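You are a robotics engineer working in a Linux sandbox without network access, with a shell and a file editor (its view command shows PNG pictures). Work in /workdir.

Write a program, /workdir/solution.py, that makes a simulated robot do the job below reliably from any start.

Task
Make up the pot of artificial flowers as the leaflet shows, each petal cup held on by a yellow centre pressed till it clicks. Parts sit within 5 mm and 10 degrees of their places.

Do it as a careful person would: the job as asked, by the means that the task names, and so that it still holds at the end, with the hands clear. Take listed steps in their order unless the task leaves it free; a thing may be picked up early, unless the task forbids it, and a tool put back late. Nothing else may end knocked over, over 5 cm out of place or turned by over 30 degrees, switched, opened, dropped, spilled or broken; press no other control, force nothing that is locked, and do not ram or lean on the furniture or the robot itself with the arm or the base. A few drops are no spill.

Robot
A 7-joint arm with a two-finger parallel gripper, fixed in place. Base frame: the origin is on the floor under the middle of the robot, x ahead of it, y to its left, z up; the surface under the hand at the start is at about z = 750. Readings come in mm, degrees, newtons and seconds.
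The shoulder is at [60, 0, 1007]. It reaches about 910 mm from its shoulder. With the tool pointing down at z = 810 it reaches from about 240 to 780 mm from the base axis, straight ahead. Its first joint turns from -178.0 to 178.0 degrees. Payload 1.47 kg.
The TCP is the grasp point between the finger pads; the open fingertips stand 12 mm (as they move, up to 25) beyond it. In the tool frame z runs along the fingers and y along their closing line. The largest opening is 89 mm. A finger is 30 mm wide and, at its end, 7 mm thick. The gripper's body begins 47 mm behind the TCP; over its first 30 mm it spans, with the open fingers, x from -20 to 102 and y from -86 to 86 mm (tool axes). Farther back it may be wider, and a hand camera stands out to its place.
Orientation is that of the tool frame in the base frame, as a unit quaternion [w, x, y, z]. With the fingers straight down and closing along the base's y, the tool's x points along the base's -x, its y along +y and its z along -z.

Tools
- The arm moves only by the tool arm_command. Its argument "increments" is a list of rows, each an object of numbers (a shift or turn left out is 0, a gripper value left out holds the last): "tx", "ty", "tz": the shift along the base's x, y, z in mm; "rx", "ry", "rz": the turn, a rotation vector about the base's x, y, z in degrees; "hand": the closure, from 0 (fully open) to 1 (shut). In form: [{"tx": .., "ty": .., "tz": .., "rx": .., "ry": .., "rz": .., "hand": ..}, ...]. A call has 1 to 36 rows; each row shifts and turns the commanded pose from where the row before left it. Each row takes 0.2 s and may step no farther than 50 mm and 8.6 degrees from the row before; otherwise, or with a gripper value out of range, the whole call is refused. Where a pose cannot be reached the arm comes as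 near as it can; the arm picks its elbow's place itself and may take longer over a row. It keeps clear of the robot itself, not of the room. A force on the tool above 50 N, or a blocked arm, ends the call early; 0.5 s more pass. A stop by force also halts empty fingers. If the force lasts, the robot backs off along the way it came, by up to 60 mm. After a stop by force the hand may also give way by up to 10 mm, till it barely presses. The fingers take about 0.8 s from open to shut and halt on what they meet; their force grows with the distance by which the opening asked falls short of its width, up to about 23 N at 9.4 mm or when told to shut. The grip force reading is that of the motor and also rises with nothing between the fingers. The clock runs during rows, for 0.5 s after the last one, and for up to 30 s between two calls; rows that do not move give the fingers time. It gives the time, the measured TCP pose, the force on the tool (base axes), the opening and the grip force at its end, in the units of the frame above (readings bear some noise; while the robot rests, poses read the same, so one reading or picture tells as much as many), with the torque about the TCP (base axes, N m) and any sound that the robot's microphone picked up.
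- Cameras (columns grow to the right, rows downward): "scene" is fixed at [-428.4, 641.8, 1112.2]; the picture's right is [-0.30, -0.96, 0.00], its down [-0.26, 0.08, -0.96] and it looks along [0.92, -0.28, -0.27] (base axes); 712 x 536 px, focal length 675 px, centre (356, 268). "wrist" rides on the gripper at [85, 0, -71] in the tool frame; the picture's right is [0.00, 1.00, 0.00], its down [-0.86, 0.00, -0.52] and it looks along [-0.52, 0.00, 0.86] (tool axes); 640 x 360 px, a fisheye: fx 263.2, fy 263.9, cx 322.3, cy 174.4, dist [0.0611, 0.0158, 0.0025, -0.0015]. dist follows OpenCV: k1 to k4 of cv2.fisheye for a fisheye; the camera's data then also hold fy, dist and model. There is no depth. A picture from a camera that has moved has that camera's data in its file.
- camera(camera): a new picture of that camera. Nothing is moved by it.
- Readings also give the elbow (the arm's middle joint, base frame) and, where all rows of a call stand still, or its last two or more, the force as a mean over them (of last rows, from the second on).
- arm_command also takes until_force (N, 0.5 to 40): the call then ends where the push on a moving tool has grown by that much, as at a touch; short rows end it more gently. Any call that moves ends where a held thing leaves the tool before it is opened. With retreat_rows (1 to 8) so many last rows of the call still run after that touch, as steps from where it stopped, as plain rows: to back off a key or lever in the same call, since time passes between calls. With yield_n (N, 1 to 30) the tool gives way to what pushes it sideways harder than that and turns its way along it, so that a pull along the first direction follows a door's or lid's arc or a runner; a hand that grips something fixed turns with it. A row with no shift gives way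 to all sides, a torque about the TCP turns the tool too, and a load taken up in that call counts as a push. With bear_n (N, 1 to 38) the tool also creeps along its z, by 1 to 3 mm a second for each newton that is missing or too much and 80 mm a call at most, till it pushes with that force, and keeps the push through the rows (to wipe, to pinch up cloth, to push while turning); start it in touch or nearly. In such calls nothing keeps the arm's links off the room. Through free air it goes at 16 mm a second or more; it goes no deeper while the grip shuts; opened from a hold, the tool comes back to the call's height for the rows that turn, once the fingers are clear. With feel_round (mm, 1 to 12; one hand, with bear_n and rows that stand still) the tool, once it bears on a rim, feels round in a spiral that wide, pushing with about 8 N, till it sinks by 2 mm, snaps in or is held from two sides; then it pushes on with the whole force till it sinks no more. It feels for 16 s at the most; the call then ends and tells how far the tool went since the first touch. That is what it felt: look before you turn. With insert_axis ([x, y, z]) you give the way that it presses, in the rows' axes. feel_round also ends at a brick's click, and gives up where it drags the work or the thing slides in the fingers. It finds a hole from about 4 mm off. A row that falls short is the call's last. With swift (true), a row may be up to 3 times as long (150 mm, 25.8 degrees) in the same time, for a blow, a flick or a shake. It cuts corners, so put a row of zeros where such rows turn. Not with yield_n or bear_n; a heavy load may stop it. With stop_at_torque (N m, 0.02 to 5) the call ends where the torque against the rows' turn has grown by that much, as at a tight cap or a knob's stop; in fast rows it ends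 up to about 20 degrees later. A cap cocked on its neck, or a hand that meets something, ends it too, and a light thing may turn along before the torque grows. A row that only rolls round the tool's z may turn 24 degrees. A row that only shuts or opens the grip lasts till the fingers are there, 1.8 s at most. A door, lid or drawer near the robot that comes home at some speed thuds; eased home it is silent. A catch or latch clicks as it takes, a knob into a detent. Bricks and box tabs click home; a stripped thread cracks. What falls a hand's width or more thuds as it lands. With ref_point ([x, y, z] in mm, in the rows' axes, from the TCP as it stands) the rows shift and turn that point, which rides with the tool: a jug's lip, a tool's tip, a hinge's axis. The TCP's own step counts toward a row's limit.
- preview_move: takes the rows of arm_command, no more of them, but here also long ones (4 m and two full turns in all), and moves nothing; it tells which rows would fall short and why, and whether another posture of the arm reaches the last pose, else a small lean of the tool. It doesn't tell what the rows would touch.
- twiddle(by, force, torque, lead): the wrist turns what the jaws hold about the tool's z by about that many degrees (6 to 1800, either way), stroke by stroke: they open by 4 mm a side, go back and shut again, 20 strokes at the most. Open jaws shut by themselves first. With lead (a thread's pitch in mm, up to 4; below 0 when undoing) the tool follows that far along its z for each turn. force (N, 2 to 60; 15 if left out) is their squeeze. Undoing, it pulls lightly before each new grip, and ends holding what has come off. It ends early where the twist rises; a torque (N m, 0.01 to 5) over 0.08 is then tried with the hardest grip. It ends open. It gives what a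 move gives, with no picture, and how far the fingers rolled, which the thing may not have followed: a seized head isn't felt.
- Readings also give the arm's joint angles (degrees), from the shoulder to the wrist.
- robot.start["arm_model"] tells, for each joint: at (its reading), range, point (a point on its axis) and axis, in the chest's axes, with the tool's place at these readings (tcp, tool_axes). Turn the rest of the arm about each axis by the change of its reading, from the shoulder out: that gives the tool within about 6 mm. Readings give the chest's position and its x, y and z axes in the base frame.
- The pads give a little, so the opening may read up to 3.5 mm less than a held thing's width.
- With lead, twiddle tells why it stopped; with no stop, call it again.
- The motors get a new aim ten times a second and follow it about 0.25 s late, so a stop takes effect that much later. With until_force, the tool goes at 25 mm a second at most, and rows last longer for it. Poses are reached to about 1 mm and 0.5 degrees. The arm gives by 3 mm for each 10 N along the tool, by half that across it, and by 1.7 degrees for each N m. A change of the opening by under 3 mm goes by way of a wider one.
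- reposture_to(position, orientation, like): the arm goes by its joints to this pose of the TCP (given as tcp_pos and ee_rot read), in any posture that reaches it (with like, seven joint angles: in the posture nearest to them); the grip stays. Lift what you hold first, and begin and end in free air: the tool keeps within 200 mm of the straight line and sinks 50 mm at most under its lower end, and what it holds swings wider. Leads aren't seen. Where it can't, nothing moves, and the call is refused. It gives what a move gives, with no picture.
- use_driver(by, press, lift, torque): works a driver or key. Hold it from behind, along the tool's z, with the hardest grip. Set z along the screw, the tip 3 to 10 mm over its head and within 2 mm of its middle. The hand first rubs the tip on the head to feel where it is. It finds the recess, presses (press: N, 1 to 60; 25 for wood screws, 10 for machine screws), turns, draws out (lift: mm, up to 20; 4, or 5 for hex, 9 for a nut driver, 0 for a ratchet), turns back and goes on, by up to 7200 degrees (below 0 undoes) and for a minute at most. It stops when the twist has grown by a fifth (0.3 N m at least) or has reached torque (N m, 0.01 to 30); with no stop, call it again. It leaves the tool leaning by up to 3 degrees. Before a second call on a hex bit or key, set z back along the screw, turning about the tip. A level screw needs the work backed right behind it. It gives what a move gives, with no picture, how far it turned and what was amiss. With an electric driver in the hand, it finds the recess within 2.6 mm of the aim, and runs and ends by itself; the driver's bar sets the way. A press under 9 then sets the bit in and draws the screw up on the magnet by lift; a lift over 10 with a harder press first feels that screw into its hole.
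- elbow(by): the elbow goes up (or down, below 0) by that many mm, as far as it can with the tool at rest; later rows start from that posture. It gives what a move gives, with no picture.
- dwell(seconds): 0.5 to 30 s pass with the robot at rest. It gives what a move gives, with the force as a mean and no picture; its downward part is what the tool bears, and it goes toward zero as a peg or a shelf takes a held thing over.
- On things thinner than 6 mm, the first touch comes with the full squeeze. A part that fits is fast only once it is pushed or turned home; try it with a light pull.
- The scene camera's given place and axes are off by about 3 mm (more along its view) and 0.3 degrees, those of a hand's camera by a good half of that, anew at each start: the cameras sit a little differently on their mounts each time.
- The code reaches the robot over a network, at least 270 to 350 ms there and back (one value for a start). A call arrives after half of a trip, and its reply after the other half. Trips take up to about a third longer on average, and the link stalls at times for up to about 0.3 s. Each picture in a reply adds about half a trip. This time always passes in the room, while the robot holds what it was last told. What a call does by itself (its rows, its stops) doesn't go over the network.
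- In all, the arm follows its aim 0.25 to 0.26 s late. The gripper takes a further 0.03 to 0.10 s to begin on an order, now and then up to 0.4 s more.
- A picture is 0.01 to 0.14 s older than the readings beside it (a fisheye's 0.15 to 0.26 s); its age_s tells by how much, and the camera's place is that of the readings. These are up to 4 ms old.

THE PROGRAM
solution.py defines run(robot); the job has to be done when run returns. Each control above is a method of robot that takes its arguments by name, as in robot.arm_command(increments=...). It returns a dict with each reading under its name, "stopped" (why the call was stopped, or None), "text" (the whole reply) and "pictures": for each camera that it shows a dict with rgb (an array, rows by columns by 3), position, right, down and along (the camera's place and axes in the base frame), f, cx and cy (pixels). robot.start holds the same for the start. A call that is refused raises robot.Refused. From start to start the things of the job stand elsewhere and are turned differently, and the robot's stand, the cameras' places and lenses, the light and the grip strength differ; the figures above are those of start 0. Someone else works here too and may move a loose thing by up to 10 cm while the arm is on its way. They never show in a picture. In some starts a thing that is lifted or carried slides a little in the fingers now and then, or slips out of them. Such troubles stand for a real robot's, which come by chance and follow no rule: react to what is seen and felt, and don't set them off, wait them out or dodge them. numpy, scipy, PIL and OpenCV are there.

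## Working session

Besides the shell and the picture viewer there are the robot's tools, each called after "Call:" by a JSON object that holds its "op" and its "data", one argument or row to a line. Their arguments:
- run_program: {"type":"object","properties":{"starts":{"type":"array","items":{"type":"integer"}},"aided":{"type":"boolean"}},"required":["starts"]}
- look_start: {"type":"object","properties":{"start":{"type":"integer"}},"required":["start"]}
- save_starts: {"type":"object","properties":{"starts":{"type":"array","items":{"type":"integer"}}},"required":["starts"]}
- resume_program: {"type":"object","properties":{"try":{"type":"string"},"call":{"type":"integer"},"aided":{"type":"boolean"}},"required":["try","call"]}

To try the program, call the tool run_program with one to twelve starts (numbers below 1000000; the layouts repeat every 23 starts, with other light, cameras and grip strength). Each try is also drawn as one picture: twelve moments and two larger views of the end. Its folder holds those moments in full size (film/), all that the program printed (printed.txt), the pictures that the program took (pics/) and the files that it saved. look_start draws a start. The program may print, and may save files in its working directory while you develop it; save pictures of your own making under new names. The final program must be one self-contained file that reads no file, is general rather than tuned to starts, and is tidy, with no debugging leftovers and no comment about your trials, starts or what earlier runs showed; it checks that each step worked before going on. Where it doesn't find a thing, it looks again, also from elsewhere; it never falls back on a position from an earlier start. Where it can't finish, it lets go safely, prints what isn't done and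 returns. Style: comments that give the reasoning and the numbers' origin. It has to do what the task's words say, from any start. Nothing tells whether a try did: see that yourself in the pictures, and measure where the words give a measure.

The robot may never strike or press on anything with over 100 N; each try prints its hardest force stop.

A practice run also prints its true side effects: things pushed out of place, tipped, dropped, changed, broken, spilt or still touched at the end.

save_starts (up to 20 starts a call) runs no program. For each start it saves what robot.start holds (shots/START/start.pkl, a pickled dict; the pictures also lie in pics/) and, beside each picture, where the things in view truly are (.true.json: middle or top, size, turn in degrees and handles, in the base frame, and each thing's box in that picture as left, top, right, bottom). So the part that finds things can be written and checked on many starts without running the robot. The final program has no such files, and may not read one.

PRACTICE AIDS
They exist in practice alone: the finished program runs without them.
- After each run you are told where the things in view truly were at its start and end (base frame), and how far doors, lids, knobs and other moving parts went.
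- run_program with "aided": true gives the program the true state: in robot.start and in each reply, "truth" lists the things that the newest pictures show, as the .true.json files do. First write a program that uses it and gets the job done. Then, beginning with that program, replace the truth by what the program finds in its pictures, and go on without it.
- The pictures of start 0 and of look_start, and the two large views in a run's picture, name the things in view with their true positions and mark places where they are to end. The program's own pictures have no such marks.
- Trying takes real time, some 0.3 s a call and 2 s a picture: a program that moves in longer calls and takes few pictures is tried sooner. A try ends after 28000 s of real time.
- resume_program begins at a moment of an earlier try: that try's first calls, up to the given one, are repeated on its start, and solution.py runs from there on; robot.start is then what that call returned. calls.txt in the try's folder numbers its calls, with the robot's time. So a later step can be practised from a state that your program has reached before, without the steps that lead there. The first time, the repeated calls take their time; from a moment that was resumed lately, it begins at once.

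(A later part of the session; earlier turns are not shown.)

```bash
cd /workdir && cat src/d_fit.py src/e_find.py
```

```text
# ---------------------------------------------------------------------------------------------------------- fitting

RANDOM = np.random.default_rng(0)


def climb(score, start, spread, rounds, count):
    """Cross-entropy search: draw candidates, keep the best sixth, draw the next ones like those."""
    mean, cover = start, spread
    for _ in range(rounds):
        drawn = mean + RANDOM.standard_normal((count, len(mean))) @ np.linalg.cholesky(cover).T
        drawn[0] = mean
        best = drawn[np.argsort(-score(drawn))[:count // 6]]
        mean = best.mean(0)
        cover = 0.75 * np.atleast_2d(np.cov(best.T)) + 0.25 * cover + 1e-8 * np.eye(len(mean))
    return mean, cover


class Outline:
    """A thing's edges as some pictures should show them, ready to score many poses near the present one. `slack` is the
    half width of the edges in pixels. Colours fail in shadow and at a grazing view, so for a thing whose place is
    nearly known, any contrast may count too, by the share `contrast`."""

    def __init__(self, thing, pictures, slack, contrast=0.0):
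        self.round, self.views, self.contrast = thing.kind.round, [], contrast
        for picture in pictures:
            eye = picture.camera.p
            pose = Pose(thing.pose.p, frame(thing.pose.z, eye - thing.pose.p)) if self.round else thing.pose
            edges = thing.edges(pose.to_local(eye), slack * length(eye - thing.middle) / picture.focal[0])
            keep = picture.shows(pose.to_world(edges.inner)) & picture.shows(pose.to_world(edges.outer))
            if keep.sum() > 0.25 * len(keep):
                self.views.append((picture, edges.only(keep)))
        self.weight = sum(edges.weight.clip(0).sum() for _, edges in self.views)

    def score(self, places, axes):
        """The share (up to 1) of the outline that the pictures bear out, for each pose."""
        total = np.zeros(len(places))
        for picture, edges in self.views:
            at, look = picture.camera.p, picture.camera.R
            turned = frame(axes[..., 2], at - places) if self.round else axes
            seen, origin = np.swapaxes(turned, -1, -2) @ look, (places - at)[:, None] @ look
            inner, outer = (picture.pixels(points @ seen + origin) for points in (edges.inner, edges.outer))
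            step = picture.read(edges.colour, inner) - picture.read(edges.colour, outer)
            step = np.where(edges.colour == DARK, np.tanh(step * 10), step)
            if self.contrast:
                step += self.contrast * (picture.contrast(inner, outer) - step)
            total += step @ edges.weight
        return total / max(self.weight, 1.0)


def shifts(size, axes=np.eye(3)):
    return np.c_[np.atleast_2d(axes) * size, 0 * np.atleast_2d(axes)]


def turns(size, axes=np.eye(3)):
    return np.c_[0 * np.atleast_2d(axes), np.atleast_2d(axes) * size]


def level_moves(shift, yaw):
    return np.r_[shifts(shift, np.eye(3)[:2]), turns(yaw, UP)]


def free_moves(thing, shift, tilt):
    return np.r_[shifts(shift), turns(tilt, thing.pose.R.T[:2])]


def fit(thing, pictures, moves, pivot=None, slacks=(4.0, 2.0, 1.0), pull=0.003, contrast=0.0):
    """Moves the thing to where its outline suits the pictures best, and returns that score. Each row of `moves` is one
    way that it may be off (a shift and a turn about `pivot`), of about the size expected. A slight `pull` toward the
    present pose settles what the pictures leave open."""
    start = thing.pose
    pivot = thing.middle if pivot is None else pivot

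    def poses(amounts):
        steps = amounts @ moves
        turned = turn(steps[:, 3:])
        return pivot + steps[:, :3] + turned @ (start.p - pivot), turned @ start.R

    mean, cover = np.zeros(len(moves)), np.eye(len(moves))
    for slack in slacks:
        outline = Outline(thing, pictures, slack, contrast)
        if not outline.views:
            break
        mean, cover = climb(lambda amounts: outline.score(*poses(amounts)) - pull * (amounts ** 2).sum(1),
                            mean, cover, 5, 40 + 16 * len(moves))
        cover = cover * 2
        thing.pose = Pose(*(each[0] for each in poses(mean[None])))
    thing.score = match(thing, pictures, contrast)
    return thing.score


def match(thing, pictures, contrast=0.0):
    return Outline(thing, pictures, 2.0, contrast).score(thing.pose.p[None], thing.pose.R[None])[0]


# ---------------------------------------------------------------------------------------------------------- finding

def top_view(pictures, colour, points):
    """One colour's map over a table of level points: the mean of the pictures, the near ones counting most."""
    total, weights = np.zeros(points.shape[:2]), np.zeros(points.shape[:2])
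    for picture in pictures:
        weight = picture.shows(points) * (300 / length(points - picture.camera.p)) ** 4
        total += weight * picture.read(colour, picture.project(points))
        weights += weight
    return total / (weights + 1e-6), weights > 0


def level_grid(pose, xs, ys):
    return pose.to_world(np.stack(np.meshgrid(xs, ys, [0.0], indexing="ij"), -1)[:, :, 0])


def find_mat(pictures):
    """The mat: a rectangle without wood just inside its edge and with wood just outside. None if none shows."""
    step = 5.0
    points = level_grid(Pose(UP * MAT_Z), np.arange(-500, 1000, step), np.arange(-1000, 1000, step))
    bare, seen = top_view(pictures, BARE, points)
    bare = np.where(seen, bare, 0.5).astype(np.float32)
    best = (-1.0, None)
    for yaw in np.arange(-90, 90, 2.5):
        reach = np.arange(-390, 391, step)
        beyond = (np.abs(level_grid(flat_pose(0 * UP, -yaw), reach, reach)[..., :2]) - MAT_HALF).max(-1)
        inside, outside = np.abs(beyond + 14) < 12, np.abs(beyond - 12) < 10
        scores = cv2.filter2D(bare, -1, (inside / inside.sum() - outside / outside.sum()).astype(np.float32))
        if scores.max() > best[0]:
            place = points[np.unravel_index(scores.argmax(), scores.shape)]
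            best = (scores.max(), flat_pose(place, yaw + 180 * (heading(yaw) @ place < 0)))
    mat = Thing(MAT, best[1])
    return mat if fit(mat, pictures, level_moves(6, 1.5)) > 0.55 else None


def mat_colour(pictures, mat):
    """The mat's red, green and blue, with green as 1. It is grey, so this is the light's and the camera's cast."""
    points = level_grid(mat.pose, np.arange(-150, 150, 8.0), np.arange(-300, 300, 8.0)).reshape(-1, 3)
    colours = []
    for picture in pictures:
        at = np.round(picture.project(points[picture.shows(points)])).astype(int)
        colours.append(picture.rgb[at[:, 1], at[:, 0]] + 0.5)
    colours = np.concatenate(colours)
    colours = colours[colours[:, 1] > 0.85 * np.median(colours[:, 1])]
    return np.median(colours / colours[:, 1:2], 0)


def nearest(pictures, point, count):
    showing = [picture for picture in pictures if picture.shows(point)]
    return sorted(showing, key=lambda picture: length(picture.camera.p - point))[:count]


# How each kind may rest: (tilt, its spread, most height above the ground), the usual way first. Parts may lean on
# other things or hang over the mat's edge.
RESTS = {POT: [(0, 0, 0)], BLOCK: [(0, 0, 0)], HOLDER: [(0, 0, 0)],
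         SPRIG: [(78, 5, 0), (75, 15, 12), (115, 15, 8)],
         STEM: [(88, 2, 0), (85, 18, 15)], SPIKE: [(88, 2, 0), (85, 15, 15)],
         CUP: [(0, 0, 0), (30, 12, 2)], CENTRE: [(0, 0, 0), (90, 0, 0)]}
# What shows of it from above: (colour, height above the mat, size of the patch, how much it stands out at the least).
SIGNS = {POT: [(GREEN, 60, 60, 0.3)], BLOCK: [(GREEN, 34, 44, 0.35)], HOLDER: [(TAN, 28, 16, 0.27)],
         SPRIG: [(GREEN, 18, 22, 0.2)], STEM: [(GREEN, 3, 10, 0.2)], SPIKE: [(LIME, 4, 14, 0.24)],
         CUP: [(LIME, 6, 12, 0.12), (PALE, 8, 36, 0.25)], CENTRE: [(YELLOW, 3, 10, 0.15)]}
LEAST_SCORE = {POT: 0.55, BLOCK: 0.45, HOLDER: 0.35, SPRIG: 0.4, STEM: 0.45, SPIKE: 0.45, CUP: 0.35, CENTRE: 0.5}


class Scene:
    """What is known of the table: the mat, the leaflet and the things."""

    def __init__(self, mat):
        self.mat, self.leaflet, self.things = mat, None, []

    def all(self, kind):
        return [thing for thing in self.things if thing.kind is kind]

    def loose(self, kind):
        return [thing for thing in self.all(kind) if thing.home is None]

    def beyond_mat(self, points):
        return (np.abs(self.mat.pose.to_local(points)[..., :2]) - MAT_HALF).max(-1)

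    def ground(self, points):
        return np.where(self.beyond_mat(points) < 0, MAT_Z, TABLE_Z)

    def before_leaflet(self, points):
        """How far points are from the leaflet, taken as a wedge 200 mm deep behind its leaning face."""
        x, y, z = np.moveaxis(self.leaflet.pose.to_local(points), -1, 0)
        return np.max([z * sin(LEAFLET_LEAN) - x * cos(LEAFLET_LEAN), np.abs(y) - LEAFLET_HALF,
                       z - LEAFLET_SLOPE * cos(LEAFLET_LEAN), x - 200], 0)

    def find_leaflet(self, pictures):
        """The leaflet stands behind the mat. Where it doesn't show, the whole strip behind the mat is kept off."""
        behind = self.mat.pose * Pose([MAT_HALF[0] + 60, 0, TABLE_Z - MAT_Z])
        tries = [Thing(LEAFLET, behind.moved(behind.R[:, 1] * side)) for side in (-70, 0, 70)]
        for leaflet in tries:
            fit(leaflet, pictures, np.r_[shifts(25, behind.R.T[:2]), turns(5, UP)], slacks=(20, 8, 2))
        self.leaflet = max(tries, key=lambda leaflet: leaflet.score)
        if self.leaflet.score < 0.4:
            self.leaflet.pose = behind.moved(behind.R[:, 0] * -40)

    def signs(self, kind, pictures):
        """Places that have the kind's colour and no known thing, best first. The holders are part of the mat; a loose
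        thing may have rolled off it, and been moved by another 100 mm."""
        step, places, reach = 2.5, [], MAT_HALF + (0 if kind is HOLDER else 180)
        for colour, height, size, least in SIGNS[kind]:
            points = level_grid(self.mat.pose.moved(UP * height), *(np.arange(-h, h, step) for h in reach))
            shown, _ = top_view(pictures, colour, points)
            patch = ndimage.uniform_filter(shown, int(size / step) | 1)
            around = ndimage.uniform_filter(shown, int(3 * size / step) | 1)
            patch = ndimage.gaussian_filter(patch - around, 1)
            peaks = (patch == ndimage.maximum_filter(patch, int(size / step) | 1)) & (patch > least)
            peaks &= self.before_leaflet(points) > -12
            places += zip(patch[peaks], points[peaks])
        return [place for _, place in sorted(places, key=lambda found: -found[0]) if not self.taken(kind, place)]

    def resting(self, kind, place, rest, count):
        """Random poses in which the kind may rest with its middle about over `place`: their feet and axes."""
        tilt, spread, raised = rest
        axes = frame(leaning(np.abs(tilt + spread * RANDOM.standard_normal(count)), RANDOM.uniform(0, 360, count)))
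        if not kind.round:
            axes = turn(UP * RANDOM.uniform(0, 90, (count, 1)))
        middles = place + RANDOM.standard_normal((count, 3)) * SIGNS[kind][0][2] / 6
        sparse = kind.balls[::max(len(kind.balls) // 60, 1)]
        lowest = (axes[:, 2] @ (sparse[:, :3] - UP * kind.middle).T - sparse[:, 3]).min(1)
        middles[:, 2] = self.ground(middles) - (lowest if tilt else -kind.middle) + RANDOM.uniform(0, raised, count)
        return middles - axes[..., 2] * kind.middle, axes

    @staticmethod
    def fit_resting(thing, views, size=1.0, slacks=(4.0, 2.0, 1.0)):
        """Fits a loose thing, which may be off by about 3 mm times `size`. The ground's height is known better than
        pictures tell it, so what comes out nearly flat on the mat or the table is put right there."""
        kind = thing.kind
        if not kind.round:
            moves = np.r_[level_moves(3 * size, 4 * size), shifts(0.7 * size, UP)]
        elif kind is CENTRE:
            moves = np.r_[level_moves(3 * size, 10 * size * (thing.tilt > 45)), shifts(1.5 * size, UP)]
        else:
            moves = free_moves(thing, 3 * size, (8 if kind is CUP else 4) * size)
        fit(thing, views, moves, slacks=slacks)
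        ground = MAT_Z if thing.pose.p[2] > (MAT_Z + TABLE_Z) / 2 else TABLE_Z
        if kind.height < 100 and thing.tilt < 7 and abs(thing.pose.p[2] - ground) < 4:
            thing.pose = flat_pose([*thing.middle[:2], ground], thing.pose.yaw)
            fit(thing, views, level_moves(1.0, 0.0 if kind.round else 0.7), slacks=slacks[-2:])
        return thing.score

    def explain(self, kind, place, views):
        """The thing of that kind that suits the views best at a place: many poses are tried, the best are fitted."""
        tries = []
        for rest in RESTS[kind]:
            feet, axes = self.resting(kind, place, rest, 1500 if kind.height > 100 else 200)
            scores = Outline(Thing(kind, Pose(feet[0], axes[0])), views, 4.0).score(feet, axes)
            for best in np.argsort(-scores)[:2 if kind.height > 100 else 1]:
                if scores[best] > 0.5 * LEAST_SCORE[kind]:
                    tries.append(Thing(kind, Pose(feet[best], axes[best])))
                    tries[-1].views = list(views)
                    self.fit_resting(tries[-1], views, slacks=(3.0, 2.0, 1.5))
        return max(tries, key=lambda thing: thing.score, default=None)

    def taken(self, kind, place):
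        """Whether a known thing accounts for what shows at a place."""
        for thing in self.things:
            local = thing.pose.to_local(place)
            if thing.kind in (POT, BLOCK) and np.abs(local[:2]).max() < thing.kind.half:
                return True
            if thing.kind is kind and length(thing.middle - place) < (28 if kind is CUP else 11):
                return True
            if thing.kind is SPRIG and kind is not SPRIG and kind.round and length(thing.middle - place) < 25:
                return True
        return False

    def find(self, kind, pictures, count):
        """Adds up to `count` things of a kind that are not known yet."""
        places = self.signs(kind, pictures)[:2 * count + 6]
        tries = [self.explain(kind, place, nearest(pictures, place, 4)) for place in places]
        for thing in sorted(filter(None, tries), key=lambda thing: -thing.score):
            if count and thing.score > LEAST_SCORE[kind] and not self.taken(kind, thing.middle):
                self.things.append(thing)
                count -= 1

    def find_standing(self, pictures):
        """Adds the stems and the spike that stand in holders."""
        for holder in self.all(HOLDER):
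            foot = holder.pose.along(HOLDER_FLOOR)
            if any(length(thing.pose.p - foot) < 12 for thing in self.all(STEM) + self.all(SPIKE)):
                continue
            views = nearest(pictures, foot + UP * 100, 4)
            tries = [Thing(kind, Pose(foot), sunk=HOLDER.height - HOLDER_FLOOR + 6) for kind in (STEM, SPIKE)]
            for thing in tries:
                fit(thing, views, np.r_[shifts(1.5, np.eye(3)[:2]), turns(1.0, np.eye(3)[:2])], slacks=(3.0, 1.5))
            best = max(tries, key=lambda thing: thing.score)
            if best.score > 0.2:
                best.views = views
                self.things.append(best)
```

```bash
cd /workdir && cat src/f_arm.py
```

```text
# ---------------------------------------------------------------------------------------------------------- the arm

class Setback(Exception):
    """A step went wrong in a way that a new look and another try may mend."""


class Lost(Setback):
    """A thing is not where it was taken to be."""

    def __init__(self, thing, why):
        super().__init__(why)
        self.thing = thing


class Reach:
    """Inverse kinematics for the plain posture (elbow up, third joint at 0), to tell how well a pose can be reached."""

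    def __init__(self, start):
        model = start["arm_model"]
        chest = Pose(start["chest position"], np.array(start["chest axes"]).T)
        self.at = np.array(model["at"], float)
        self.points, self.axes = chest.to_world(model["point"]), unit(model["axis"]) @ chest.R.T
        self.tool = chest * Pose(model["tcp"], frame(model["tool_axes"][2], np.array(model["tool_axes"][0])))

    def forward(self, joints):
        """The tool's places and axes for rows of joint angles, and the Jacobians (turns weighted as at 300 mm)."""
        shift, turned = np.zeros((len(joints), 3)), np.tile(np.eye(3), (len(joints), 1, 1))
        points, axes = [], []
        for point, axis, change in zip(self.points, self.axes, (joints - self.at).T):
            points.append(shift + turned @ point)
            axes.append(turned @ axis)
            turned = turned @ turn(change[:, None] * axis)
            shift = points[-1] - turned @ point
        places = shift + turned @ self.tool.p
        columns = [np.c_[np.cross(axis, places - point), 300 * axis] for point, axis in zip(points, axes)]
        return places, turned @ self.tool.R, np.stack(columns, -1)

    def solve(self, poses):
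        """Joint angles for the poses, and a cost: 0 in comfort, rising near a joint's end, a straight elbow or a
        straight wrist, and infinite out of reach."""
        places, axes = np.array([pose.p for pose in poses]), np.array([pose.R for pose in poses])
        wrists = places - WRIST_LENGTH * axes[..., 2] - self.points[0]
        joints = np.tile([0.0, 0, 0, 105, 0, 70, 0], (len(poses), 1))
        joints[:, 0] = bearing(wrists)
        joints[:, 6] = wrap(joints[:, 0] - twist(axes))
        for _ in range(22):
            at, turned, jacobian = self.forward(joints)
            error = np.c_[places - at, 300 * np.radians(turn_vector(axes @ np.swapaxes(turned, 1, 2)))]
            jacobian[..., 2] = 0
            lifted = np.linalg.solve(jacobian @ np.swapaxes(jacobian, 1, 2) + 100 * np.eye(6), error[..., None])
            step = np.degrees(np.swapaxes(jacobian, 1, 2) @ lifted)[..., 0]
            joints += step / np.maximum(np.abs(step).max(1, keepdims=True) / 25, 1)
            if length(error).max() < 0.5:
                break
        joints = wrap(joints)
        strain = np.max([ramp(joints[:, 3], 45, 18), ramp(joints[:, 3], 168, 180.5), ramp(joints[:, 5], 28, 10),
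                         ramp(joints[:, 5], 145, 168), ramp(np.abs(joints[:, 4]), 95, 140),
                         ramp(np.abs(joints[:, 6]), 150, 170), ramp(np.abs(joints[:, 1]), 85, 110)], 0)
        return joints, np.where((length(error) < 1) & (strain < 1), 4 * strain ** 2, np.inf)

    def sweep(self, start, end, step, turn_step, eased=True):
        """Poses on the way between two sets of joint angles, the start left out. Joints that turn evenly stay within
        their ranges, so all of the way is in reach."""
        places, axes, _ = self.forward(np.linspace(start, end, 11))
        turned = length(turn_vector(axes[1:] @ np.swapaxes(axes[:-1], 1, 2)))
        rows = 10 * max(length(np.diff(places, axis=0)).max() / step, turned.max() / turn_step)
        return list(map(Pose, *self.forward(start + (end - start) * shares(rows, eased)[:, None])[:2]))


def twist(axes):
    """The bearing that the tool's x has once the tool is swung to point straight down."""
    return np.degrees(np.arctan2(axes[..., 1, 0] + axes[..., 0, 1], axes[..., 0, 0] - axes[..., 1, 1]))


def tool_axes(lean, yaw):
    """Tool axes from straight down with x at that bearing, then swung by the level rotation vector `lean`."""
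    return turn(lean) @ frame(-UP, heading(yaw))


def shares(rows, eased):
    """How much of a way is done after each row. Easing in and out keeps the lagging arm on the way."""
    count = int(rows * (np.pi / 2 if eased else 1) + 0.999) or 1
    even = np.arange(1, count + 1) / count
    return (1 - cos(180 * even)) / 2 if eased else even


def leg(start, goal, step, turn_step, eased=True):
    """Poses on the straight way from start to goal, the start left out."""
    change = turn_vector(goal.R @ start.R.T)
    return [Pose(start.p + (goal.p - start.p) * share, turn(change * share) @ start.R)
            for share in shares(max(length(goal.p - start.p) / step, length(change) / turn_step), eased)]


class Arm:
    """Moves and readings. `aim` is the commanded pose, from which the robot counts its rows; `pose` the measured one."""

    def __init__(self, robot):
        self.robot = robot
        self.reach = Reach(robot.start)
        self.holding = False
        self.note(robot.start)
        self.aim = self.pose

    def note(self, reply):
        w, x, y, z = reply["ee_rot"]
        self.pose = Pose(reply["tcp_pos"], Rotation.from_quat([x, y, z, w]).as_matrix())
        self.opening, self.joints = reply["width"], reply["joint angles"]
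        self.force, self.elbow = np.array(reply["wrist_force"]), np.array(reply["elbow"])
        self.stopped, self.text = reply["stopped"], reply["text"]

    def follow(self, poses, **options):
        """Commands the poses in turn. False if the robot stopped early."""
        for first in range(0, len(poses), 36):
            rows, start = [], self.aim
            for pose in poses[first:first + 36]:
                change = np.r_[pose.p - self.aim.p, turn_vector(pose.R @ self.aim.R.T)]
                rows.append(dict(zip(("tx", "ty", "tz", "rx", "ry", "rz"), map(float, change))))
                self.aim = pose
            self.note(self.robot.arm_command(increments=rows, **options))
            if self.stopped:
                # After a touch the commanded pose stays on its line, where the tool has got to.
                way = unit(self.aim.p - start.p)
                touched = "until_force" in options
                self.aim = Pose(start.p + way * (way @ (self.pose.p - start.p)), self.aim.R) if touched else self.pose
            self.check_hold()
            if self.stopped:
                return False
        return True

    def check_hold(self):
        """The thinnest thing to hold is a 4 mm pin, and the pads give by up to 3.5 mm on it."""
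        if self.holding and self.opening < 1.5:
            self.holding = False
            raise Setback("it slipped out of the fingers")

    def straight(self, goal, step=12.0):
        """A short move through free air."""
        if not self.follow(leg(self.aim, goal, step, 5.0)):
            raise Setback(f"the arm was stopped: {self.stopped}")

    def feel(self, goal, step, force):
        """A straight move that ends at a touch, by `step` mm a row (0.2 s). True if nothing was touched."""
        return self.follow(leg(self.aim, goal, step, 2.0, eased=False), until_force=force)

    def settle(self, goal, point, free, tolerance):
        """Nudges until a point (tool frame) is where the goal pose has it, but for an error along `free`. The joints
        stick and slip, so each nudge lands anew within about 1 mm, while the reading is good to 0.1 mm."""
        for _ in range(12):
            error = goal.to_world(point) - self.pose.to_world(point)
            if length(error - free * (free @ error)) < tolerance and length(error) < 1.5:
                break
            self.aim = self.aim.moved(-0.6 * error)
            self.follow([goal])
            tolerance += 0.03

    def grip(self, opening):
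        closure = float(np.clip(1 - opening / FULL_OPENING, 0, 1))
        self.note(self.robot.arm_command(increments=[{"hand": closure}]))

    def raise_elbow(self):
        """The elbow drifts sideways from move to move. It is brought up again before it gets near things or takes a
        joint to its end."""
        shoulder = self.reach.points[1]
        line = self.pose.along(-WRIST_LENGTH) - shoulder
        if angle(np.cross(line, self.elbow - shoulder), np.cross(line, UP)) > 30:
            log("elbow", self.elbow, self.joints)  #dev
            self.note(self.robot.elbow(by=150))
            log("elbow", self.elbow, self.joints, self.pose.p - self.aim.p)  #dev

    def swing_to(self, goal):
        """Goes by the joints into the plain posture. The path is not known, so both ends have to be high."""
        joints, _ = self.reach.solve([goal])
        x, y, z, w = map(float, Rotation.from_matrix(goal.R).as_quat())
        self.note(self.robot.reposture_to(position=[float(v) for v in goal.p], orientation=[w, x, y, z],
                                          like=[float(v) for v in joints[0]]))
        self.aim = self.pose if self.stopped else goal
        self.check_hold()


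class Room:
    """The free space round the known things, to check poses of the hand and of what it holds."""
    FAR = 20.0

    def __init__(self, scene, without=()):
        self.scene = scene
        balls = [np.array([[0, 0, 0, 0.0]])] + [thing.balls() for thing in scene.things if thing not in without]
        if scene.leaflet:
            # The face is checked as a plane; its rim could reach in between the corners of the hand's boxes.
            share = np.linspace(0, 1, 50)[:, None]
            top, side = leaning(LEAFLET_LEAN, 0) * LEAFLET_SLOPE, heading(90) * LEAFLET_HALF
            rim = np.r_[top * share + side, top * share - side, top + side * (2 * share - 1)]
            balls.append(np.c_[scene.leaflet.pose.to_world(rim), np.full(len(rim), 4.0)])
        self.balls = np.concatenate(balls)
        self.tree = cKDTree(self.balls[:, :3])

    def flat_gap(self, points, radii=0.0):
        """The gap to the table, the mat and the leaflet. The ground's height is known best, so it counts 4 mm more."""
        ground = np.where(self.scene.beyond_mat(points) < 4, MAT_Z, TABLE_Z)
        gaps = points[:, 2] - ground + 4
        if self.scene.leaflet:
            gaps = np.minimum(gaps, self.scene.before_leaflet(points) - 3)
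        return (gaps - radii).min()

    def hand_gap(self, tool, opening):
        boxes = hand_boxes(opening)
        local = tool.to_local(self.balls[:, :3])
        local[:, 1] = np.abs(local[:, 1])
        near = ((local > boxes[:, 0].min(0) - self.FAR) & (local < boxes[:, 1].max(0) + self.FAR)).all(1)
        beyond = np.maximum(boxes[:, 0] - local[near, None], local[near, None] - boxes[:, 1])
        gaps = length(np.maximum(beyond, 0)) + np.minimum(beyond.max(-1), 0) - self.balls[near, 3:]
        return min(gaps.min(initial=self.FAR), self.flat_gap(tool.to_world(box_corners(boxes).reshape(-1, 3))))

    def part_gap(self, kind, pose):
        points, radii = pose.to_world(kind.balls[:, :3]), kind.balls[:, 3]
        distances, which = self.tree.query(points)
        return min((distances - radii - self.balls[which, 3]).min(), self.flat_gap(points, radii), self.FAR)
```

```bash
cd /workdir && cat src/g_worker.py
```

```text
# ---------------------------------------------------------------------------------------------------------- handling

class Hold:
    """A way to hold a part. The pads pinch it `height` above its foot, where it is `width` wide; that point lies
    `across` from the pads' middle line and `depth` from their tips. The foot points `slant` degrees off the fingers'
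    direction, toward the camera. The fingers come and go `play` wider than the part, and have got it if they shut to
    within `leeway` of its width."""

    def __init__(self, height, width, slant, across, depth, play, cost, leeway):
        self.height, self.width, self.play, self.cost, self.leeway = height, width, play, cost, leeway
        self.pinch = np.array([across, 0, tip_reach(width) - depth])
        foot = np.array([sin(slant), 0, cos(slant)])
        self.pose = Pose(self.pinch + foot * height, frame(-foot, np.array([cos(slant), 0, -sin(slant)])))
        self.name = (height, int(slant), across, depth, play)  #dev


def holds(height, width, slants, acrosses, depth, cost=0.0, leeway=4.0):
    """Holds at one height. The first slant and offset are the best liked, and ample play is liked better than little."""
    return [Hold(height, width, slant, across, depth, play, cost + 0.3 * i + 0.4 * j + 0.8 * k, leeway)
            for i, slant in enumerate(slants) for j, across in enumerate(acrosses) for k, play in enumerate((14, 8, 5))]


# To be put in, a part is held near its top, so that the fingers stay above what is in the pot already, and with its foot
# in the camera's view. A centre is pinched by its last 8 mm alone: deeper, the fingers would catch in the cup; and
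# if it reads any thinner than it is, it has been caught by its rounded top.
HOLDS = {
    BLOCK: holds(28, 58, (0,), (0, 10, -10), 6),
    SPRIG: holds(96, 12, (45, 55, 35, 65), (9,), 6),
    STEM: holds(110, 14, (0, 15, -15), (0,), 12) + holds(110, 14, (50, 60, 40), (-12,), 4, 1.0),
    SPIKE: holds(155, 15, (0, 15, -15), (0,), 9) + holds(150, 15, (50, 60, 40), (-12,), 4, 1.0),
    CUP: holds(17, 48, (0,), (0,), 10) + holds(17, 48, (-10, -20), (0,), 10, 1.0),
    CENTRE: holds(20, 12.3, (0,), (0,), 3, leeway=0.7) + holds(20, 12.3, (-10, -20), (-8,), 3, 1.0, leeway=0.7)}
# A lying centre is pinched with a corner of the pads and tipped up; past 40 degrees the camera would meet the mat.
UPENDING_HOLDS = holds(20, 12.3, (35, 28, 40), (-11.5,), 4)
# Holds that serve only to carry a part to a free spot, from where it can be taken as above.
ACROSS_SPRIG = np.array([77, 95, 60, 110, 45, 130])
SHIFTING_HOLDS = {
    BLOCK: holds(26, 58, (20, -20), (0,), 10),
    SPRIG: [hold for side in (1, -1) for hold in
            holds(96, 12, side * ACROSS_SPRIG, (side * 10,), 5) + holds(36, 6, side * ACROSS_SPRIG, (side * -11,), 4)
            + holds(26, 6, side * ACROSS_SPRIG, (0, 10, -10), 4, 0.3) + holds(9, 6, side * ACROSS_SPRIG, (10, -10), 4, 1.5)
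            + holds(62, 27, side * ACROSS_SPRIG, (side * -13,), 5, 4.0, leeway=25)],
    STEM: holds(110, 14, (88, -88), (0, 10, -10), 5) + holds(65, 6, (88, -88), (0,), 2),
    SPIKE: holds(140, 15, (88, -88), (0, 10, -10), 5),
    CUP: holds(17, 48, (0, 15, -15, 30, -30, 45, -45), (0,), 10),
    CENTRE: UPENDING_HOLDS + holds(18, 12.3, (15, -15, 30, -30), (0,), 6)
    + holds(12, 12.3, (90, -90), (0, 10, -10), 4.5, 1.0)}


def tightness(gap, ample):
    """The cost of a gap: nothing if it is ample, and infinite under 1 mm."""
    return np.inf if gap < 1 else 5 * ramp(gap, ample, 1) ** 2


def way_out(pose):
    """A standing part comes and goes along itself, a lying one straight up."""
    return pose.z if pose.z[2] > 0.7 else UP


def set_on_mat(kind, spot, axes):
    """The pose of a part with these axes that touches the mat, its middle over the spot."""
    pose = Pose(spot - axes[:, 2] * kind.height / 2, axes)
    return pose.moved(UP * (MAT_Z - (pose.to_world(kind.balls[:, :3])[:, 2] - kind.balls[:, 3]).min()))


def tools_round(kind, pose, held, step):
    """The tool's poses with a part at `pose`, rolled round the part's axis; `held` is the part in the tool frame. The
    fingers point downward by 20 degrees at the least."""
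    if kind.round:
        pose = Pose(pose.p, frame(pose.z, UP if abs(pose.z[2]) < 0.995 else EAST))
    rolls, tool = pose.R @ turn(UP * np.arange(0, 360, step if kind.round else kind.symmetry)[:, None]), held.inverse()
    return [Pose(pose.p + axes @ tool.p, axes @ tool.R) for axes in rolls if axes[2] @ tool.z < -sin(20)]


class Worker:
    """Looks at things, picks them up and puts them down, clear of all else."""

    def __init__(self, robot):
        self.robot, self.arm = robot, Arm(robot)
        camera = robot.start["pictures"]["wrist"]
        self.mount = self.arm.pose.inverse() * Pose(camera["position"],
                                                    np.array([camera[axis] for axis in ("right", "down", "along")]).T)
        self.white = np.array([1.0, 1.0, 0.92])         # indoor light, until the mat has been seen
        self.scene = None
        self.held = self.hold = self.in_hand = None     # the thing, how it was taken, its pose in the tool frame
        self.failed_grasps = []

    # ---- moving

    def gap(self, room, tool):
        gap = room.hand_gap(tool, self.arm.opening)
        return min(gap, room.part_gap(self.held.kind, tool * self.in_hand)) if self.held else gap

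    def cheapest(self, options, penalty, away=None):
        """The best of (cost, tool pose, ...) options, with reach and `penalty(option)` added: (cost, option). The pose
        has to be in reach also when it is shifted by `away(option)`."""
        best, options = (np.inf, None), sorted(options, key=lambda option: option[0])
        while options and options[0][0] < best[0]:
            some, options = options[:60], options[60:]
            tools = [option[1] for option in some] + [option[1].moved(away(option)) for option in some if away]
            costs = [option[0] for option in some] + self.arm.reach.solve(tools)[1].reshape(-1, len(some)).max(0)
            for number in np.argsort(costs):
                if costs[number] >= best[0]:
                    break
                best = min(best, (costs[number] + penalty(some[number]), some[number]), key=lambda b: b[0])
        return best

    def detour(self, tool):
        """A small cost for leaning the tool and for turning it far from how it stands."""
        cosines = np.clip([-tool.z[2], (np.sum(tool.R * self.arm.aim.R) - 1) / 2], -1, 1)
        return np.degrees(np.arccos(cosines)) @ [1 / 70, 1 / 250]

    def clear_route(self, goal, ample):
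        """Sets of joint angles that lead to the goal, with an `ample` gap to all things, or near the ends nearly as
        much as they have. Ways grow from both ends until they meet: first straight up, then by random steps."""
        arm, room, ends = self.arm, Room(self.scene, [self.held]), (self.arm.aim, goal)
        gaps = [self.gap(room, end) - 2 for end in ends]

        def clear(start, end):
            return all(self.gap(room, pose) >= min([ample] + [gap for at, gap in zip(ends, gaps)
                                                              if length(pose.p - at.p) < 130])
                       for pose in arm.reach.sweep(start, end, 12, 5, eased=False)[::-1])

        joints = arm.reach.solve(ends)[0]
        joints[0, 6] = arm.joints[6] + wrap(joints[0, 6] - arm.joints[6])
        if length(arm.reach.forward(joints[:1])[0][0] - arm.aim.p) > 3:
            return None
        if clear(*joints):
            return list(joints)
        ways = [[([each], end)] for each, end in zip(joints, ends)]
        for number in range(200):
            grown, others = ways[number % 2], ways[1 - number % 2]
            if number < 20:
                way, pose = grown[0]
                pose = pose.moved(UP * (max(end.p[2] for end in ends) + 30 * (number // 2) - pose.p[2]))
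            else:
                way, pose = grown[RANDOM.integers(len(grown))]
                pose = pose.moved(RANDOM.normal(0, 45, 3) + UP * 40 - heading(bearing(pose.p)) * 15)
            (via,), (strain,) = arm.reach.solve([pose])
            if strain < np.inf and len(way) < 4 and clear(way[-1], via):
                grown.append((way + [via], pose))
                for other, _ in others[:-4:-1]:
                    if clear(via, other[-1]):
                        return (way + [via] + other[::-1])[::-1 if number % 2 else 1]
        return None

    def travel(self, goal):
        """Goes to a pose by a clear route; where the arm falls short, once more from its plain posture."""
        arm = self.arm
        arm.raise_elbow()
        for _ in range(2):
            route = self.clear_route(goal, 14) or self.clear_route(goal, 6)
            if route:
                poses = [pose for start, end in zip(route, route[1:]) if np.abs(end - start).max() > 0.2
                         for pose in arm.reach.sweep(start, end, 45, 8.0)]
                if not arm.follow(poses + [goal]):
                    raise Setback(f"the arm was stopped: {arm.stopped}")
                if length(arm.pose.p - goal.p) > 2.5:
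                    arm.aim = arm.pose
                    if length(arm.pose.p - goal.p) < 15:
                        arm.straight(goal)
                if length(arm.pose.p - goal.p) < 4 and length(turn_vector(arm.pose.R @ goal.R.T)) < 2:
                    return
            log("travel: reposture", bool(route), goal.p, arm.pose.p, arm.joints)  #dev
            self.stand_over(bearing(goal.p))
        raise Setback("there is no clear way there")

    def stand_over(self, toward):
        """Rises above all that is on the table (the leaflet ends at z = 1020) and takes the plain posture, looking down
        on the table at that bearing."""
        arm = self.arm
        arm.aim = arm.pose
        height = 1110 + (self.held.kind.height if self.held else 0) / 2
        if arm.pose.p[2] < height:
            arm.straight(arm.aim.moved(UP * min(height - arm.pose.p[2], 100)), 40)
            level = arm.pose.p[:2] * np.clip(length(arm.pose.p[:2]), 380, 620) / length(arm.pose.p[:2])
            arm.straight(Pose([*level, height], arm.aim.R), 40)
        arm.swing_to(Pose(heading(toward) * 510 + UP * height, tool_axes(heading(toward - 90) * 24, toward)))

    # ---- looking

    def picture(self):
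        """A picture from where the arm rests. The camera's place is reckoned from the tool's, which the rows steer."""
        data = self.robot.camera(camera="wrist")["pictures"]["wrist"]
        return Picture(data, self.arm.pose, self.arm.opening, self.white, self.mount)

    def look(self, target, distance, slant, sides, yaw=None):
        """A picture of a point from about that distance and slant, from one of the bearings `sides`. The point shows
        above the fingers; with a part in them, above that too."""
        pitch = CAMERA_PITCH - (22 if self.held else 8)
        options = []
        for farther, steeper, aside in [(0, 0, 0), (0, 0, 25), (0, 0, -25), (0, 12, 0), (50, 0, 0), (60, 15, 40),
                                        (60, 15, -40), (130, slant, 0)]:
            for side in sides:
                out = leaning(max(slant - steeper, 0), side + aside)
                for facing in np.arange(0, 360, 30.0):
                    axes = frame(-out, heading(facing)) @ turn([0, pitch, 0])
                    tool = Pose(target + out * (distance + farther) - axes @ CAMERA_AT, axes)
                    cost = farther / 40 + steeper / 12 + abs(aside) / 35 + self.detour(tool)
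                    options.append((cost + (0 if yaw is None else abs(wrap(facing - yaw)) / 20), tool))
        room = Room(self.scene, [self.held])
        _, best = self.cheapest(options, lambda option: tightness(self.gap(room, option[1]) - 9, 10))
        if best is None:
            raise Setback("there is no clear place to look from")
        self.travel(best[1])
        return self.picture()

    def survey(self, spread=0.0, shift=0.0):
        """Eight pictures from 330 mm over the mat, in two rows; they overlap so that several show each place."""
        mat, pictures = self.scene.mat.pose, []
        spots = [(-140, y) for y in (300, 100, -100, -300)] + [(50, y) for y in (-300, -100, 100, 300)]
        if mat.to_local(self.arm.pose.p)[1] < 0:
            spots = [(x, -y) for x, y in spots]
        for x, y in spots:
            options = []
            for lean in (24, 16, 8, 32, 0):
                for inward in (0, 0.15, 0.3, 0.5):
                    axes = tool_axes(heading(mat.yaw - 90) * lean, mat.yaw)
                    at = mat.to_world(np.array([x + np.sign(x) * spread, y + shift, 0]) * (1 - inward) + UP * 330)
                    options.append((abs(lean - 24) / 16 + inward * 5, Pose(at - axes @ CAMERA_AT, axes)))
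            room = Room(self.scene, [self.held])
            _, best = self.cheapest(options, lambda option: tightness(self.gap(room, option[1]) - 9, 10))
            if best:
                self.travel(best[1])
                pictures.append(self.picture())
        return pictures

    def inspect(self, thing):
        """Fits a loose thing anew in a close picture: a lying one from its side, a cup from above its opening."""
        kind, toward = thing.kind, bearing(thing.pose.z)
        lying = thing.tilt > 45 and kind is not CUP
        if lying and kind is CENTRE:
            return self.inspect_ends(thing)
        sides = toward + np.array([90, -90]) if lying else np.arange(0, 360, 60.0)
        if kind is CUP and thing.tilt > 15:
            sides = [toward]
        slant = {CUP: min(thing.tilt, 30) + 8, BLOCK: 15, POT: 5}.get(kind, 30)
        picture = self.look(thing.pose.along(kind.height * 0.6), 125 + kind.height * 0.5, slant, sides)
        self.refit(thing, picture, 1.0)

    def inspect_ends(self, centre):
        """A lying centre looks much alike either way round, so it is seen from both ends, for its socket."""
        toward, flipped = bearing(centre.pose.z), Thing(CENTRE, centre.pose * Pose(UP * CENTRE.height, turn(EAST * 180)))
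        for side in (toward + 180, toward):
            self.refit(centre, self.look(centre.middle, 135, 45, [side]), 1.0)
        views = centre.views[-2:]
        if self.scene.fit_resting(flipped, views, 0.7) > match(centre, views):
            centre.pose = flipped.pose
        log("ends", centre, flipped, match(centre, views))  #dev

    def refit(self, thing, picture, size):
        """Fits a loose thing in a new picture and its last views. If that picture does not bear it out, the thing has
        moved or was mistaken, and is sought round about in that picture alone."""
        scene, kind, before = self.scene, thing.kind, thing.pose
        thing.views = thing.views[:1] + thing.views[1:][-1:] + [picture]
        if thing.sunk:
            moves = np.r_[shifts(1.0, np.eye(3)[:2]), turns(0.4, np.eye(3)[:2]), shifts(0.5, UP)]
            fit(thing, thing.views, moves, contrast=0.5)
        else:
            scene.fit_resting(thing, thing.views, size)
        if kind is SPRIG and match(thing, [picture]) < 0.8:
            other = scene.explain(kind, thing.middle, thing.views)
            if other and other.score > thing.score + 0.03 and length(other.middle - thing.middle) < 35:
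                thing.pose, thing.score = other.pose, other.score
        log("refit", thing, "moved", thing.pose.p - before.p, "scores", [match(thing, [p]) for p in thing.views])  #dev
        if match(thing, [picture]) < 0.85 * LEAST_SCORE[kind]:
            thing.pose = before
            raise Lost(thing, f"the {kind.name} is no longer where it was")

    # ---- planning

    def placing(self, kind, in_hand, opening, seats, without):
        """The best tool pose that puts a part so held on one of the (cost, pose) seats: (cost, (cost, tool, seat))."""
        room = Room(self.scene, without)
        options = [(cost + angle(tool.z, -UP) / 50 + self.facing_cost(kind, tool, seat), tool, seat)
                   for cost, seat in seats for tool in tools_round(kind, seat, in_hand, 15.0)]

        def penalty(option):
            _, tool, seat = option
            return tightness(min(room.hand_gap(tool.moved(way_out(seat) * up), opening) for up in (0, 25, 55)), 10)
        return self.cheapest(options, penalty, lambda option: way_out(option[2]) * 55)

    @staticmethod
    def facing_cost(kind, tool, seat):
        """A lying part is laid down with the pads level. From over the pot's middle, the camera sees a side hole past
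        the leaves, and the head of the stem in it against the plain mat."""
        if seat.z[2] < 0.75:
            return abs(tool.R[2, 1]) * 5
        return angle(tool.R[:, 0], -seat.z * [1, 1, 0]) / 70 if kind is not SPRIG and seat.z[2] < 0.999 else 0.0

    def picking(self, thing, choices, afterward=lambda hold: 0.0, without=None):
        """The best grasp of a thing, counting what each hold costs `afterward`: (cost, (cost, tool, hold))."""
        room, options, later = Room(self.scene, [thing, without]), [], {}
        for hold in choices:
            for tool in tools_round(thing.kind, thing.pose, hold.pose, 10.0):
                tried = sum(length(tool.p - old.p) < 8 and length(turn_vector(tool.R @ old.R.T)) < 25
                            for old in self.failed_grasps)
                options.append((hold.cost + self.detour(tool) + abs(tool.R[2, 1]) * 3 + 3 * tried, tool, hold))

        def penalty(option):
            _, tool, hold = option
            gap = room.hand_gap(tool, hold.width)
            for back in (0, 15, 30, 50):
                if gap >= 1:
                    gap = min(gap, room.hand_gap(tool.moved(-tool.z * back), hold.width + hold.play))
            if gap < 1:
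                return np.inf
            if hold not in later:
                later[hold] = afterward(hold)
            return tightness(gap, 8) + later[hold]
        return self.cheapest(options, penalty, lambda option: -option[1].z * 50)

    def free_seats(self, thing):
        """Poses on the mat's freest spots in which a part can rest and be taken again: (cost, pose)."""
        kind, mat = thing.kind, self.scene.mat.pose
        room = Room(self.scene, [thing])
        spots = level_grid(mat, *(np.arange(40 - h, h - 39, 12.0) for h in MAT_HALF)).reshape(-1, 3)
        free = np.minimum(cKDTree(room.balls[:, :2]).query(spots[:, :2])[0], 70)
        free -= np.abs(length(spots[:, :2]) - 500) / 15
        seats = []
        for _ in range(7):
            spot = spots[free.argmax()]
            free[length(spots - spot) < 55] = -np.inf
            for tilt, _, _ in RESTS[kind] if kind is CENTRE else RESTS[kind][:1]:
                for toward in bearing(-spot) + np.array([0, 35, -35, 70, -70, 105, -105] if tilt else [0]):
                    pose = set_on_mat(kind, spot, frame(leaning(tilt, toward), UP if tilt else heading(toward)))
                    cost = tightness(room.part_gap(kind, pose.moved(UP * 12)) - 4, 12)
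                    if cost < np.inf:
                        # A centre that is laid down has to be taken once more, to be stood up.
                        again, extra = (UPENDING_HOLDS, 8) if kind is CENTRE and tilt else (HOLDS[kind], 0)
                        cost += extra + self.picking(Thing(kind, pose), again, without=thing)[0]
                    seats.append((cost, pose))
        return sorted((seat for seat in seats if seat[0] < np.inf), key=lambda seat: seat[0])[:16]

    @staticmethod
    def aligned(kind, tool, in_hand, pose):
        """The tool pose nearest to `tool` that has the part at `pose`, but for a turn that changes nothing."""
        now = tool * in_hand
        turned = swing(now.z, pose.z)
        if not kind.round:
            turned = turn(pose.z * wrap(pose.yaw - bearing(turned @ now.R[:, 0]), kind.symmetry)) @ turned
        return Pose(pose.p - turned @ tool.R @ in_hand.p, turned @ tool.R)

    # ---- taking and leaving

    def grasp(self, thing, tool, hold):
        """Takes a thing, lifts it clear and measures it in the fingers. A last picture from 45 mm off shows whether it
        is still there."""
        arm, kind = self.arm, thing.kind
        arm.grip(hold.width + hold.play)
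        self.travel(tool.moved(-tool.z * 45))
        self.refit(thing, self.picture(), 0.5)
        tool = self.aligned(kind, tool, hold.pose, thing.pose)
        stops = [arm.aim] + [tool.moved(-tool.z * far) for far in (35, 8, 0)]
        way = [pose for a, b, step in zip(stops, stops[1:], (5, 5, 2)) for pose in leg(a, b, step, 2.0, eased=False)]
        back = tool.moved(-tool.z * 45)
        self.failed_grasps.append(tool)
        if arm.follow(way, until_force=3):
            arm.settle(tool, hold.pinch, 0 * UP, 0.7 if kind is CENTRE else 1.2)
        elif length(arm.pose.p - tool.p) > 2:
            log("met", hold.name, arm.pose.R.T @ (arm.pose.p - tool.p), arm.pose.R.T @ arm.force)  #dev
            arm.straight(back)
            raise Setback(f"a finger met something on its way to the {kind.name}")
        arm.grip(0)
        log("grasp", hold.name, "width", arm.opening, "force", arm.force, "err", arm.pose.p - tool.p)  #dev
        if abs(arm.opening - hold.width) > hold.leeway:
            arm.grip(hold.width + hold.play)
            arm.straight(back)
            raise Setback(f"the fingers missed the {kind.name}")
        self.failed_grasps.pop()
        self.held, self.hold, arm.holding = thing, hold, True
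        # Shutting centres the part between the pads and lines it up with them.
        seen = arm.pose.inverse() * thing.pose
        axes = swing(seen.z, seen.z * [1, 0, 1]) @ seen.R
        self.in_hand = Pose(seen.along(hold.height) * [1, 0, 1] - axes[:, 2] * hold.height, axes)
        self.lift()

    def lift(self):
        """Draws the held part out of its holder, or lifts it the way that clears its neighbours best."""
        arm, thing = self.arm, self.held
        way = thing.pose.z * (thing.sunk + 14)
        if not thing.sunk:
            room, ways = Room(self.scene, [thing]), [UP] + list(leaning(40, np.arange(0, 360, 45.0)))
            gaps = [np.mean([min(self.gap(room, arm.aim.moved(way * far)), 6) for far in (12, 25, 40)]) for way in ways]
            way = ways[np.argmax(gaps - 1.5 * np.sign(np.arange(len(ways))))] * (25 if gaps[0] > 5 else 45)
        thing.sunk, thing.views = 0.0, []
        if not arm.feel(arm.aim.moved(way), 4, 8):
            raise Setback(f"the {thing.kind.name} is caught")

    def measure_held(self, picture):
        """Fits the held part in a picture: first as it was, then as if it had slid. False if it does not show well. The
        camera lies in the plane between the pads, so of a shift in that plane it sees only the part across its view;
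        a larger one is taken to have gone downward."""
        tool, kind, pinch = picture.tool, self.held.kind, picture.tool.to_world(self.hold.pinch)
        y, pose, long = tool.R[:, 1], tool * self.in_hand, kind.height > 100
        small = np.r_[shifts(0.8, unit(np.cross(y, pinch - picture.camera.p))), shifts(0.7, y),
                      turns(1.5 if long else 0.5, y), turns(1.0 if long else 0.5, np.cross(y, pose.z))]
        if not kind.round:
            small = np.r_[small, turns(1.5, pose.z)]
        tries = [Thing(Foot(kind) if long else kind, pose) for _ in range(2)]
        fit(tries[0], [picture], small, pinch, (3.0, 2.0, 1.0), contrast=0.6)
        fit(tries[1], [picture], np.r_[small, shifts(4, unit(UP - y * y[2])), turns(6, y)], pinch, (8.0, 4.0, 2.0, 1.0),
            contrast=0.6)
        best = tries[1] if tries[1].score > tries[0].score + 0.05 else tries[0]
        now = tool.inverse() * best.pose
        shows = match(Thing(Foot(kind, alone=True), best.pose), [picture], 0.6) if long else best.score
        log("held", best, "foot", now.p - self.in_hand.p, "turn", angle(now.z, self.in_hand.z), [t.score for t in tries], "shows", shows)  #dev
        if shows > 0.3:
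            self.in_hand = now
        return shows > 0.3

    def measure_clearly(self):
        """Measures the held part; a long one with nothing but the mat or the table behind its foot."""
        arm, kind, room = self.arm, self.held.kind, Room(self.scene, [self.held])

        def clutter(tool):
            foot = tool.to_world(self.in_hand.p)
            sight = unit(foot - tool.to_world(CAMERA_AT))
            if sight[2] > -0.3:
                return np.inf
            line = foot + sight * np.linspace(0, (TABLE_Z - foot[2]) / sight[2], 20)[:, None]
            edge = abs(self.scene.beyond_mat(line[-1]))
            return tightness(min(room.tree.query(line)[0].min(), edge, self.scene.before_leaflet(line[-1])) - 10, 10)

        if (kind.height < 100 or clutter(arm.pose) < 1) and self.measure_held(self.picture()):
            return
        for nearest_spot in (25, 90):
            options = []
            for shift in level_grid(Pose(0 * UP), *2 * [np.arange(-200, 201, 25.0)]).reshape(-1, 3):
                for up in (0, 40, 90):
                    if length(shift) >= nearest_spot:
                        options.append(((length(shift) + up) / 60, arm.aim.moved(shift + UP * up)))
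            _, best = self.cheapest(options, lambda option: clutter(option[1])
                                    + tightness(self.gap(room, option[1]) - 9, 10))
            if best:
                self.travel(best[1])
            if self.measure_held(self.picture()):
                return
        raise Setback(f"the {kind.name} does not show in the fingers")

    def release(self, play):
        """Opens by `play`, and draws the fingers off along the part and back."""
        arm, thing = self.arm, self.held
        thing.pose = arm.pose * self.in_hand
        self.held, arm.holding = None, False
        arm.grip(arm.opening + play)
        away = unit(way_out(thing.pose) - arm.aim.z)
        arm.feel(arm.aim.moved(away * 16), 4, 3)
        arm.straight(arm.aim.moved(away * 29))

    def put_down(self, seats=None):
        """Sets the held part down by feel on a free spot of the mat. Where the hand cannot lay it flat, it is let go
        with one end on the mat, as nearly flat as may be."""
        arm, thing, kind = self.arm, self.held, self.held.kind
        seats = seats or self.free_seats(thing)
        leaned = [(cost + 2 + off / 10, set_on_mat(kind, seat.along(kind.height / 2), swing(seat.z, way) @ seat.R))
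                  for cost, seat in seats for off in (22, 45)
                  for way in [leaning(abs(angle(seat.z, UP) - off), bearing(seat.z if seat.z[2] < 0.7 else seat.p))]]
        hanging = [(cost + 20, set_on_mat(kind, seat.p, tool_axes(0 * UP, bearing(seat.p)) @ self.in_hand.R))
                   for cost, seat in seats]
        _, best = self.placing(kind, self.in_hand, self.hold.width + 8, seats + leaned + hanging, [thing])
        if best is None:
            raise Setback(f"there is no free spot for the {kind.name}")
        _, tool, seat = best
        self.travel(tool.moved(UP * 25))
        if arm.feel(tool.moved(UP * 7), 4, 2):
            arm.feel(tool.moved(-UP * 8), 1.2, 1.5)
        log("put down", kind.name, seat.p, angle(seat.z, UP), "at", (arm.pose.p - tool.p), bool(arm.stopped))  #dev
        self.release(8)
        thing.pose, picture = seat, self.picture()
        settled = self.scene.explain(kind, thing.middle, [picture])
        if not settled or settled.score < LEAST_SCORE[kind]:
            raise Lost(thing, f"the {kind.name} is not where it was put")
        thing.pose, thing.views = settled.pose, [picture]
```

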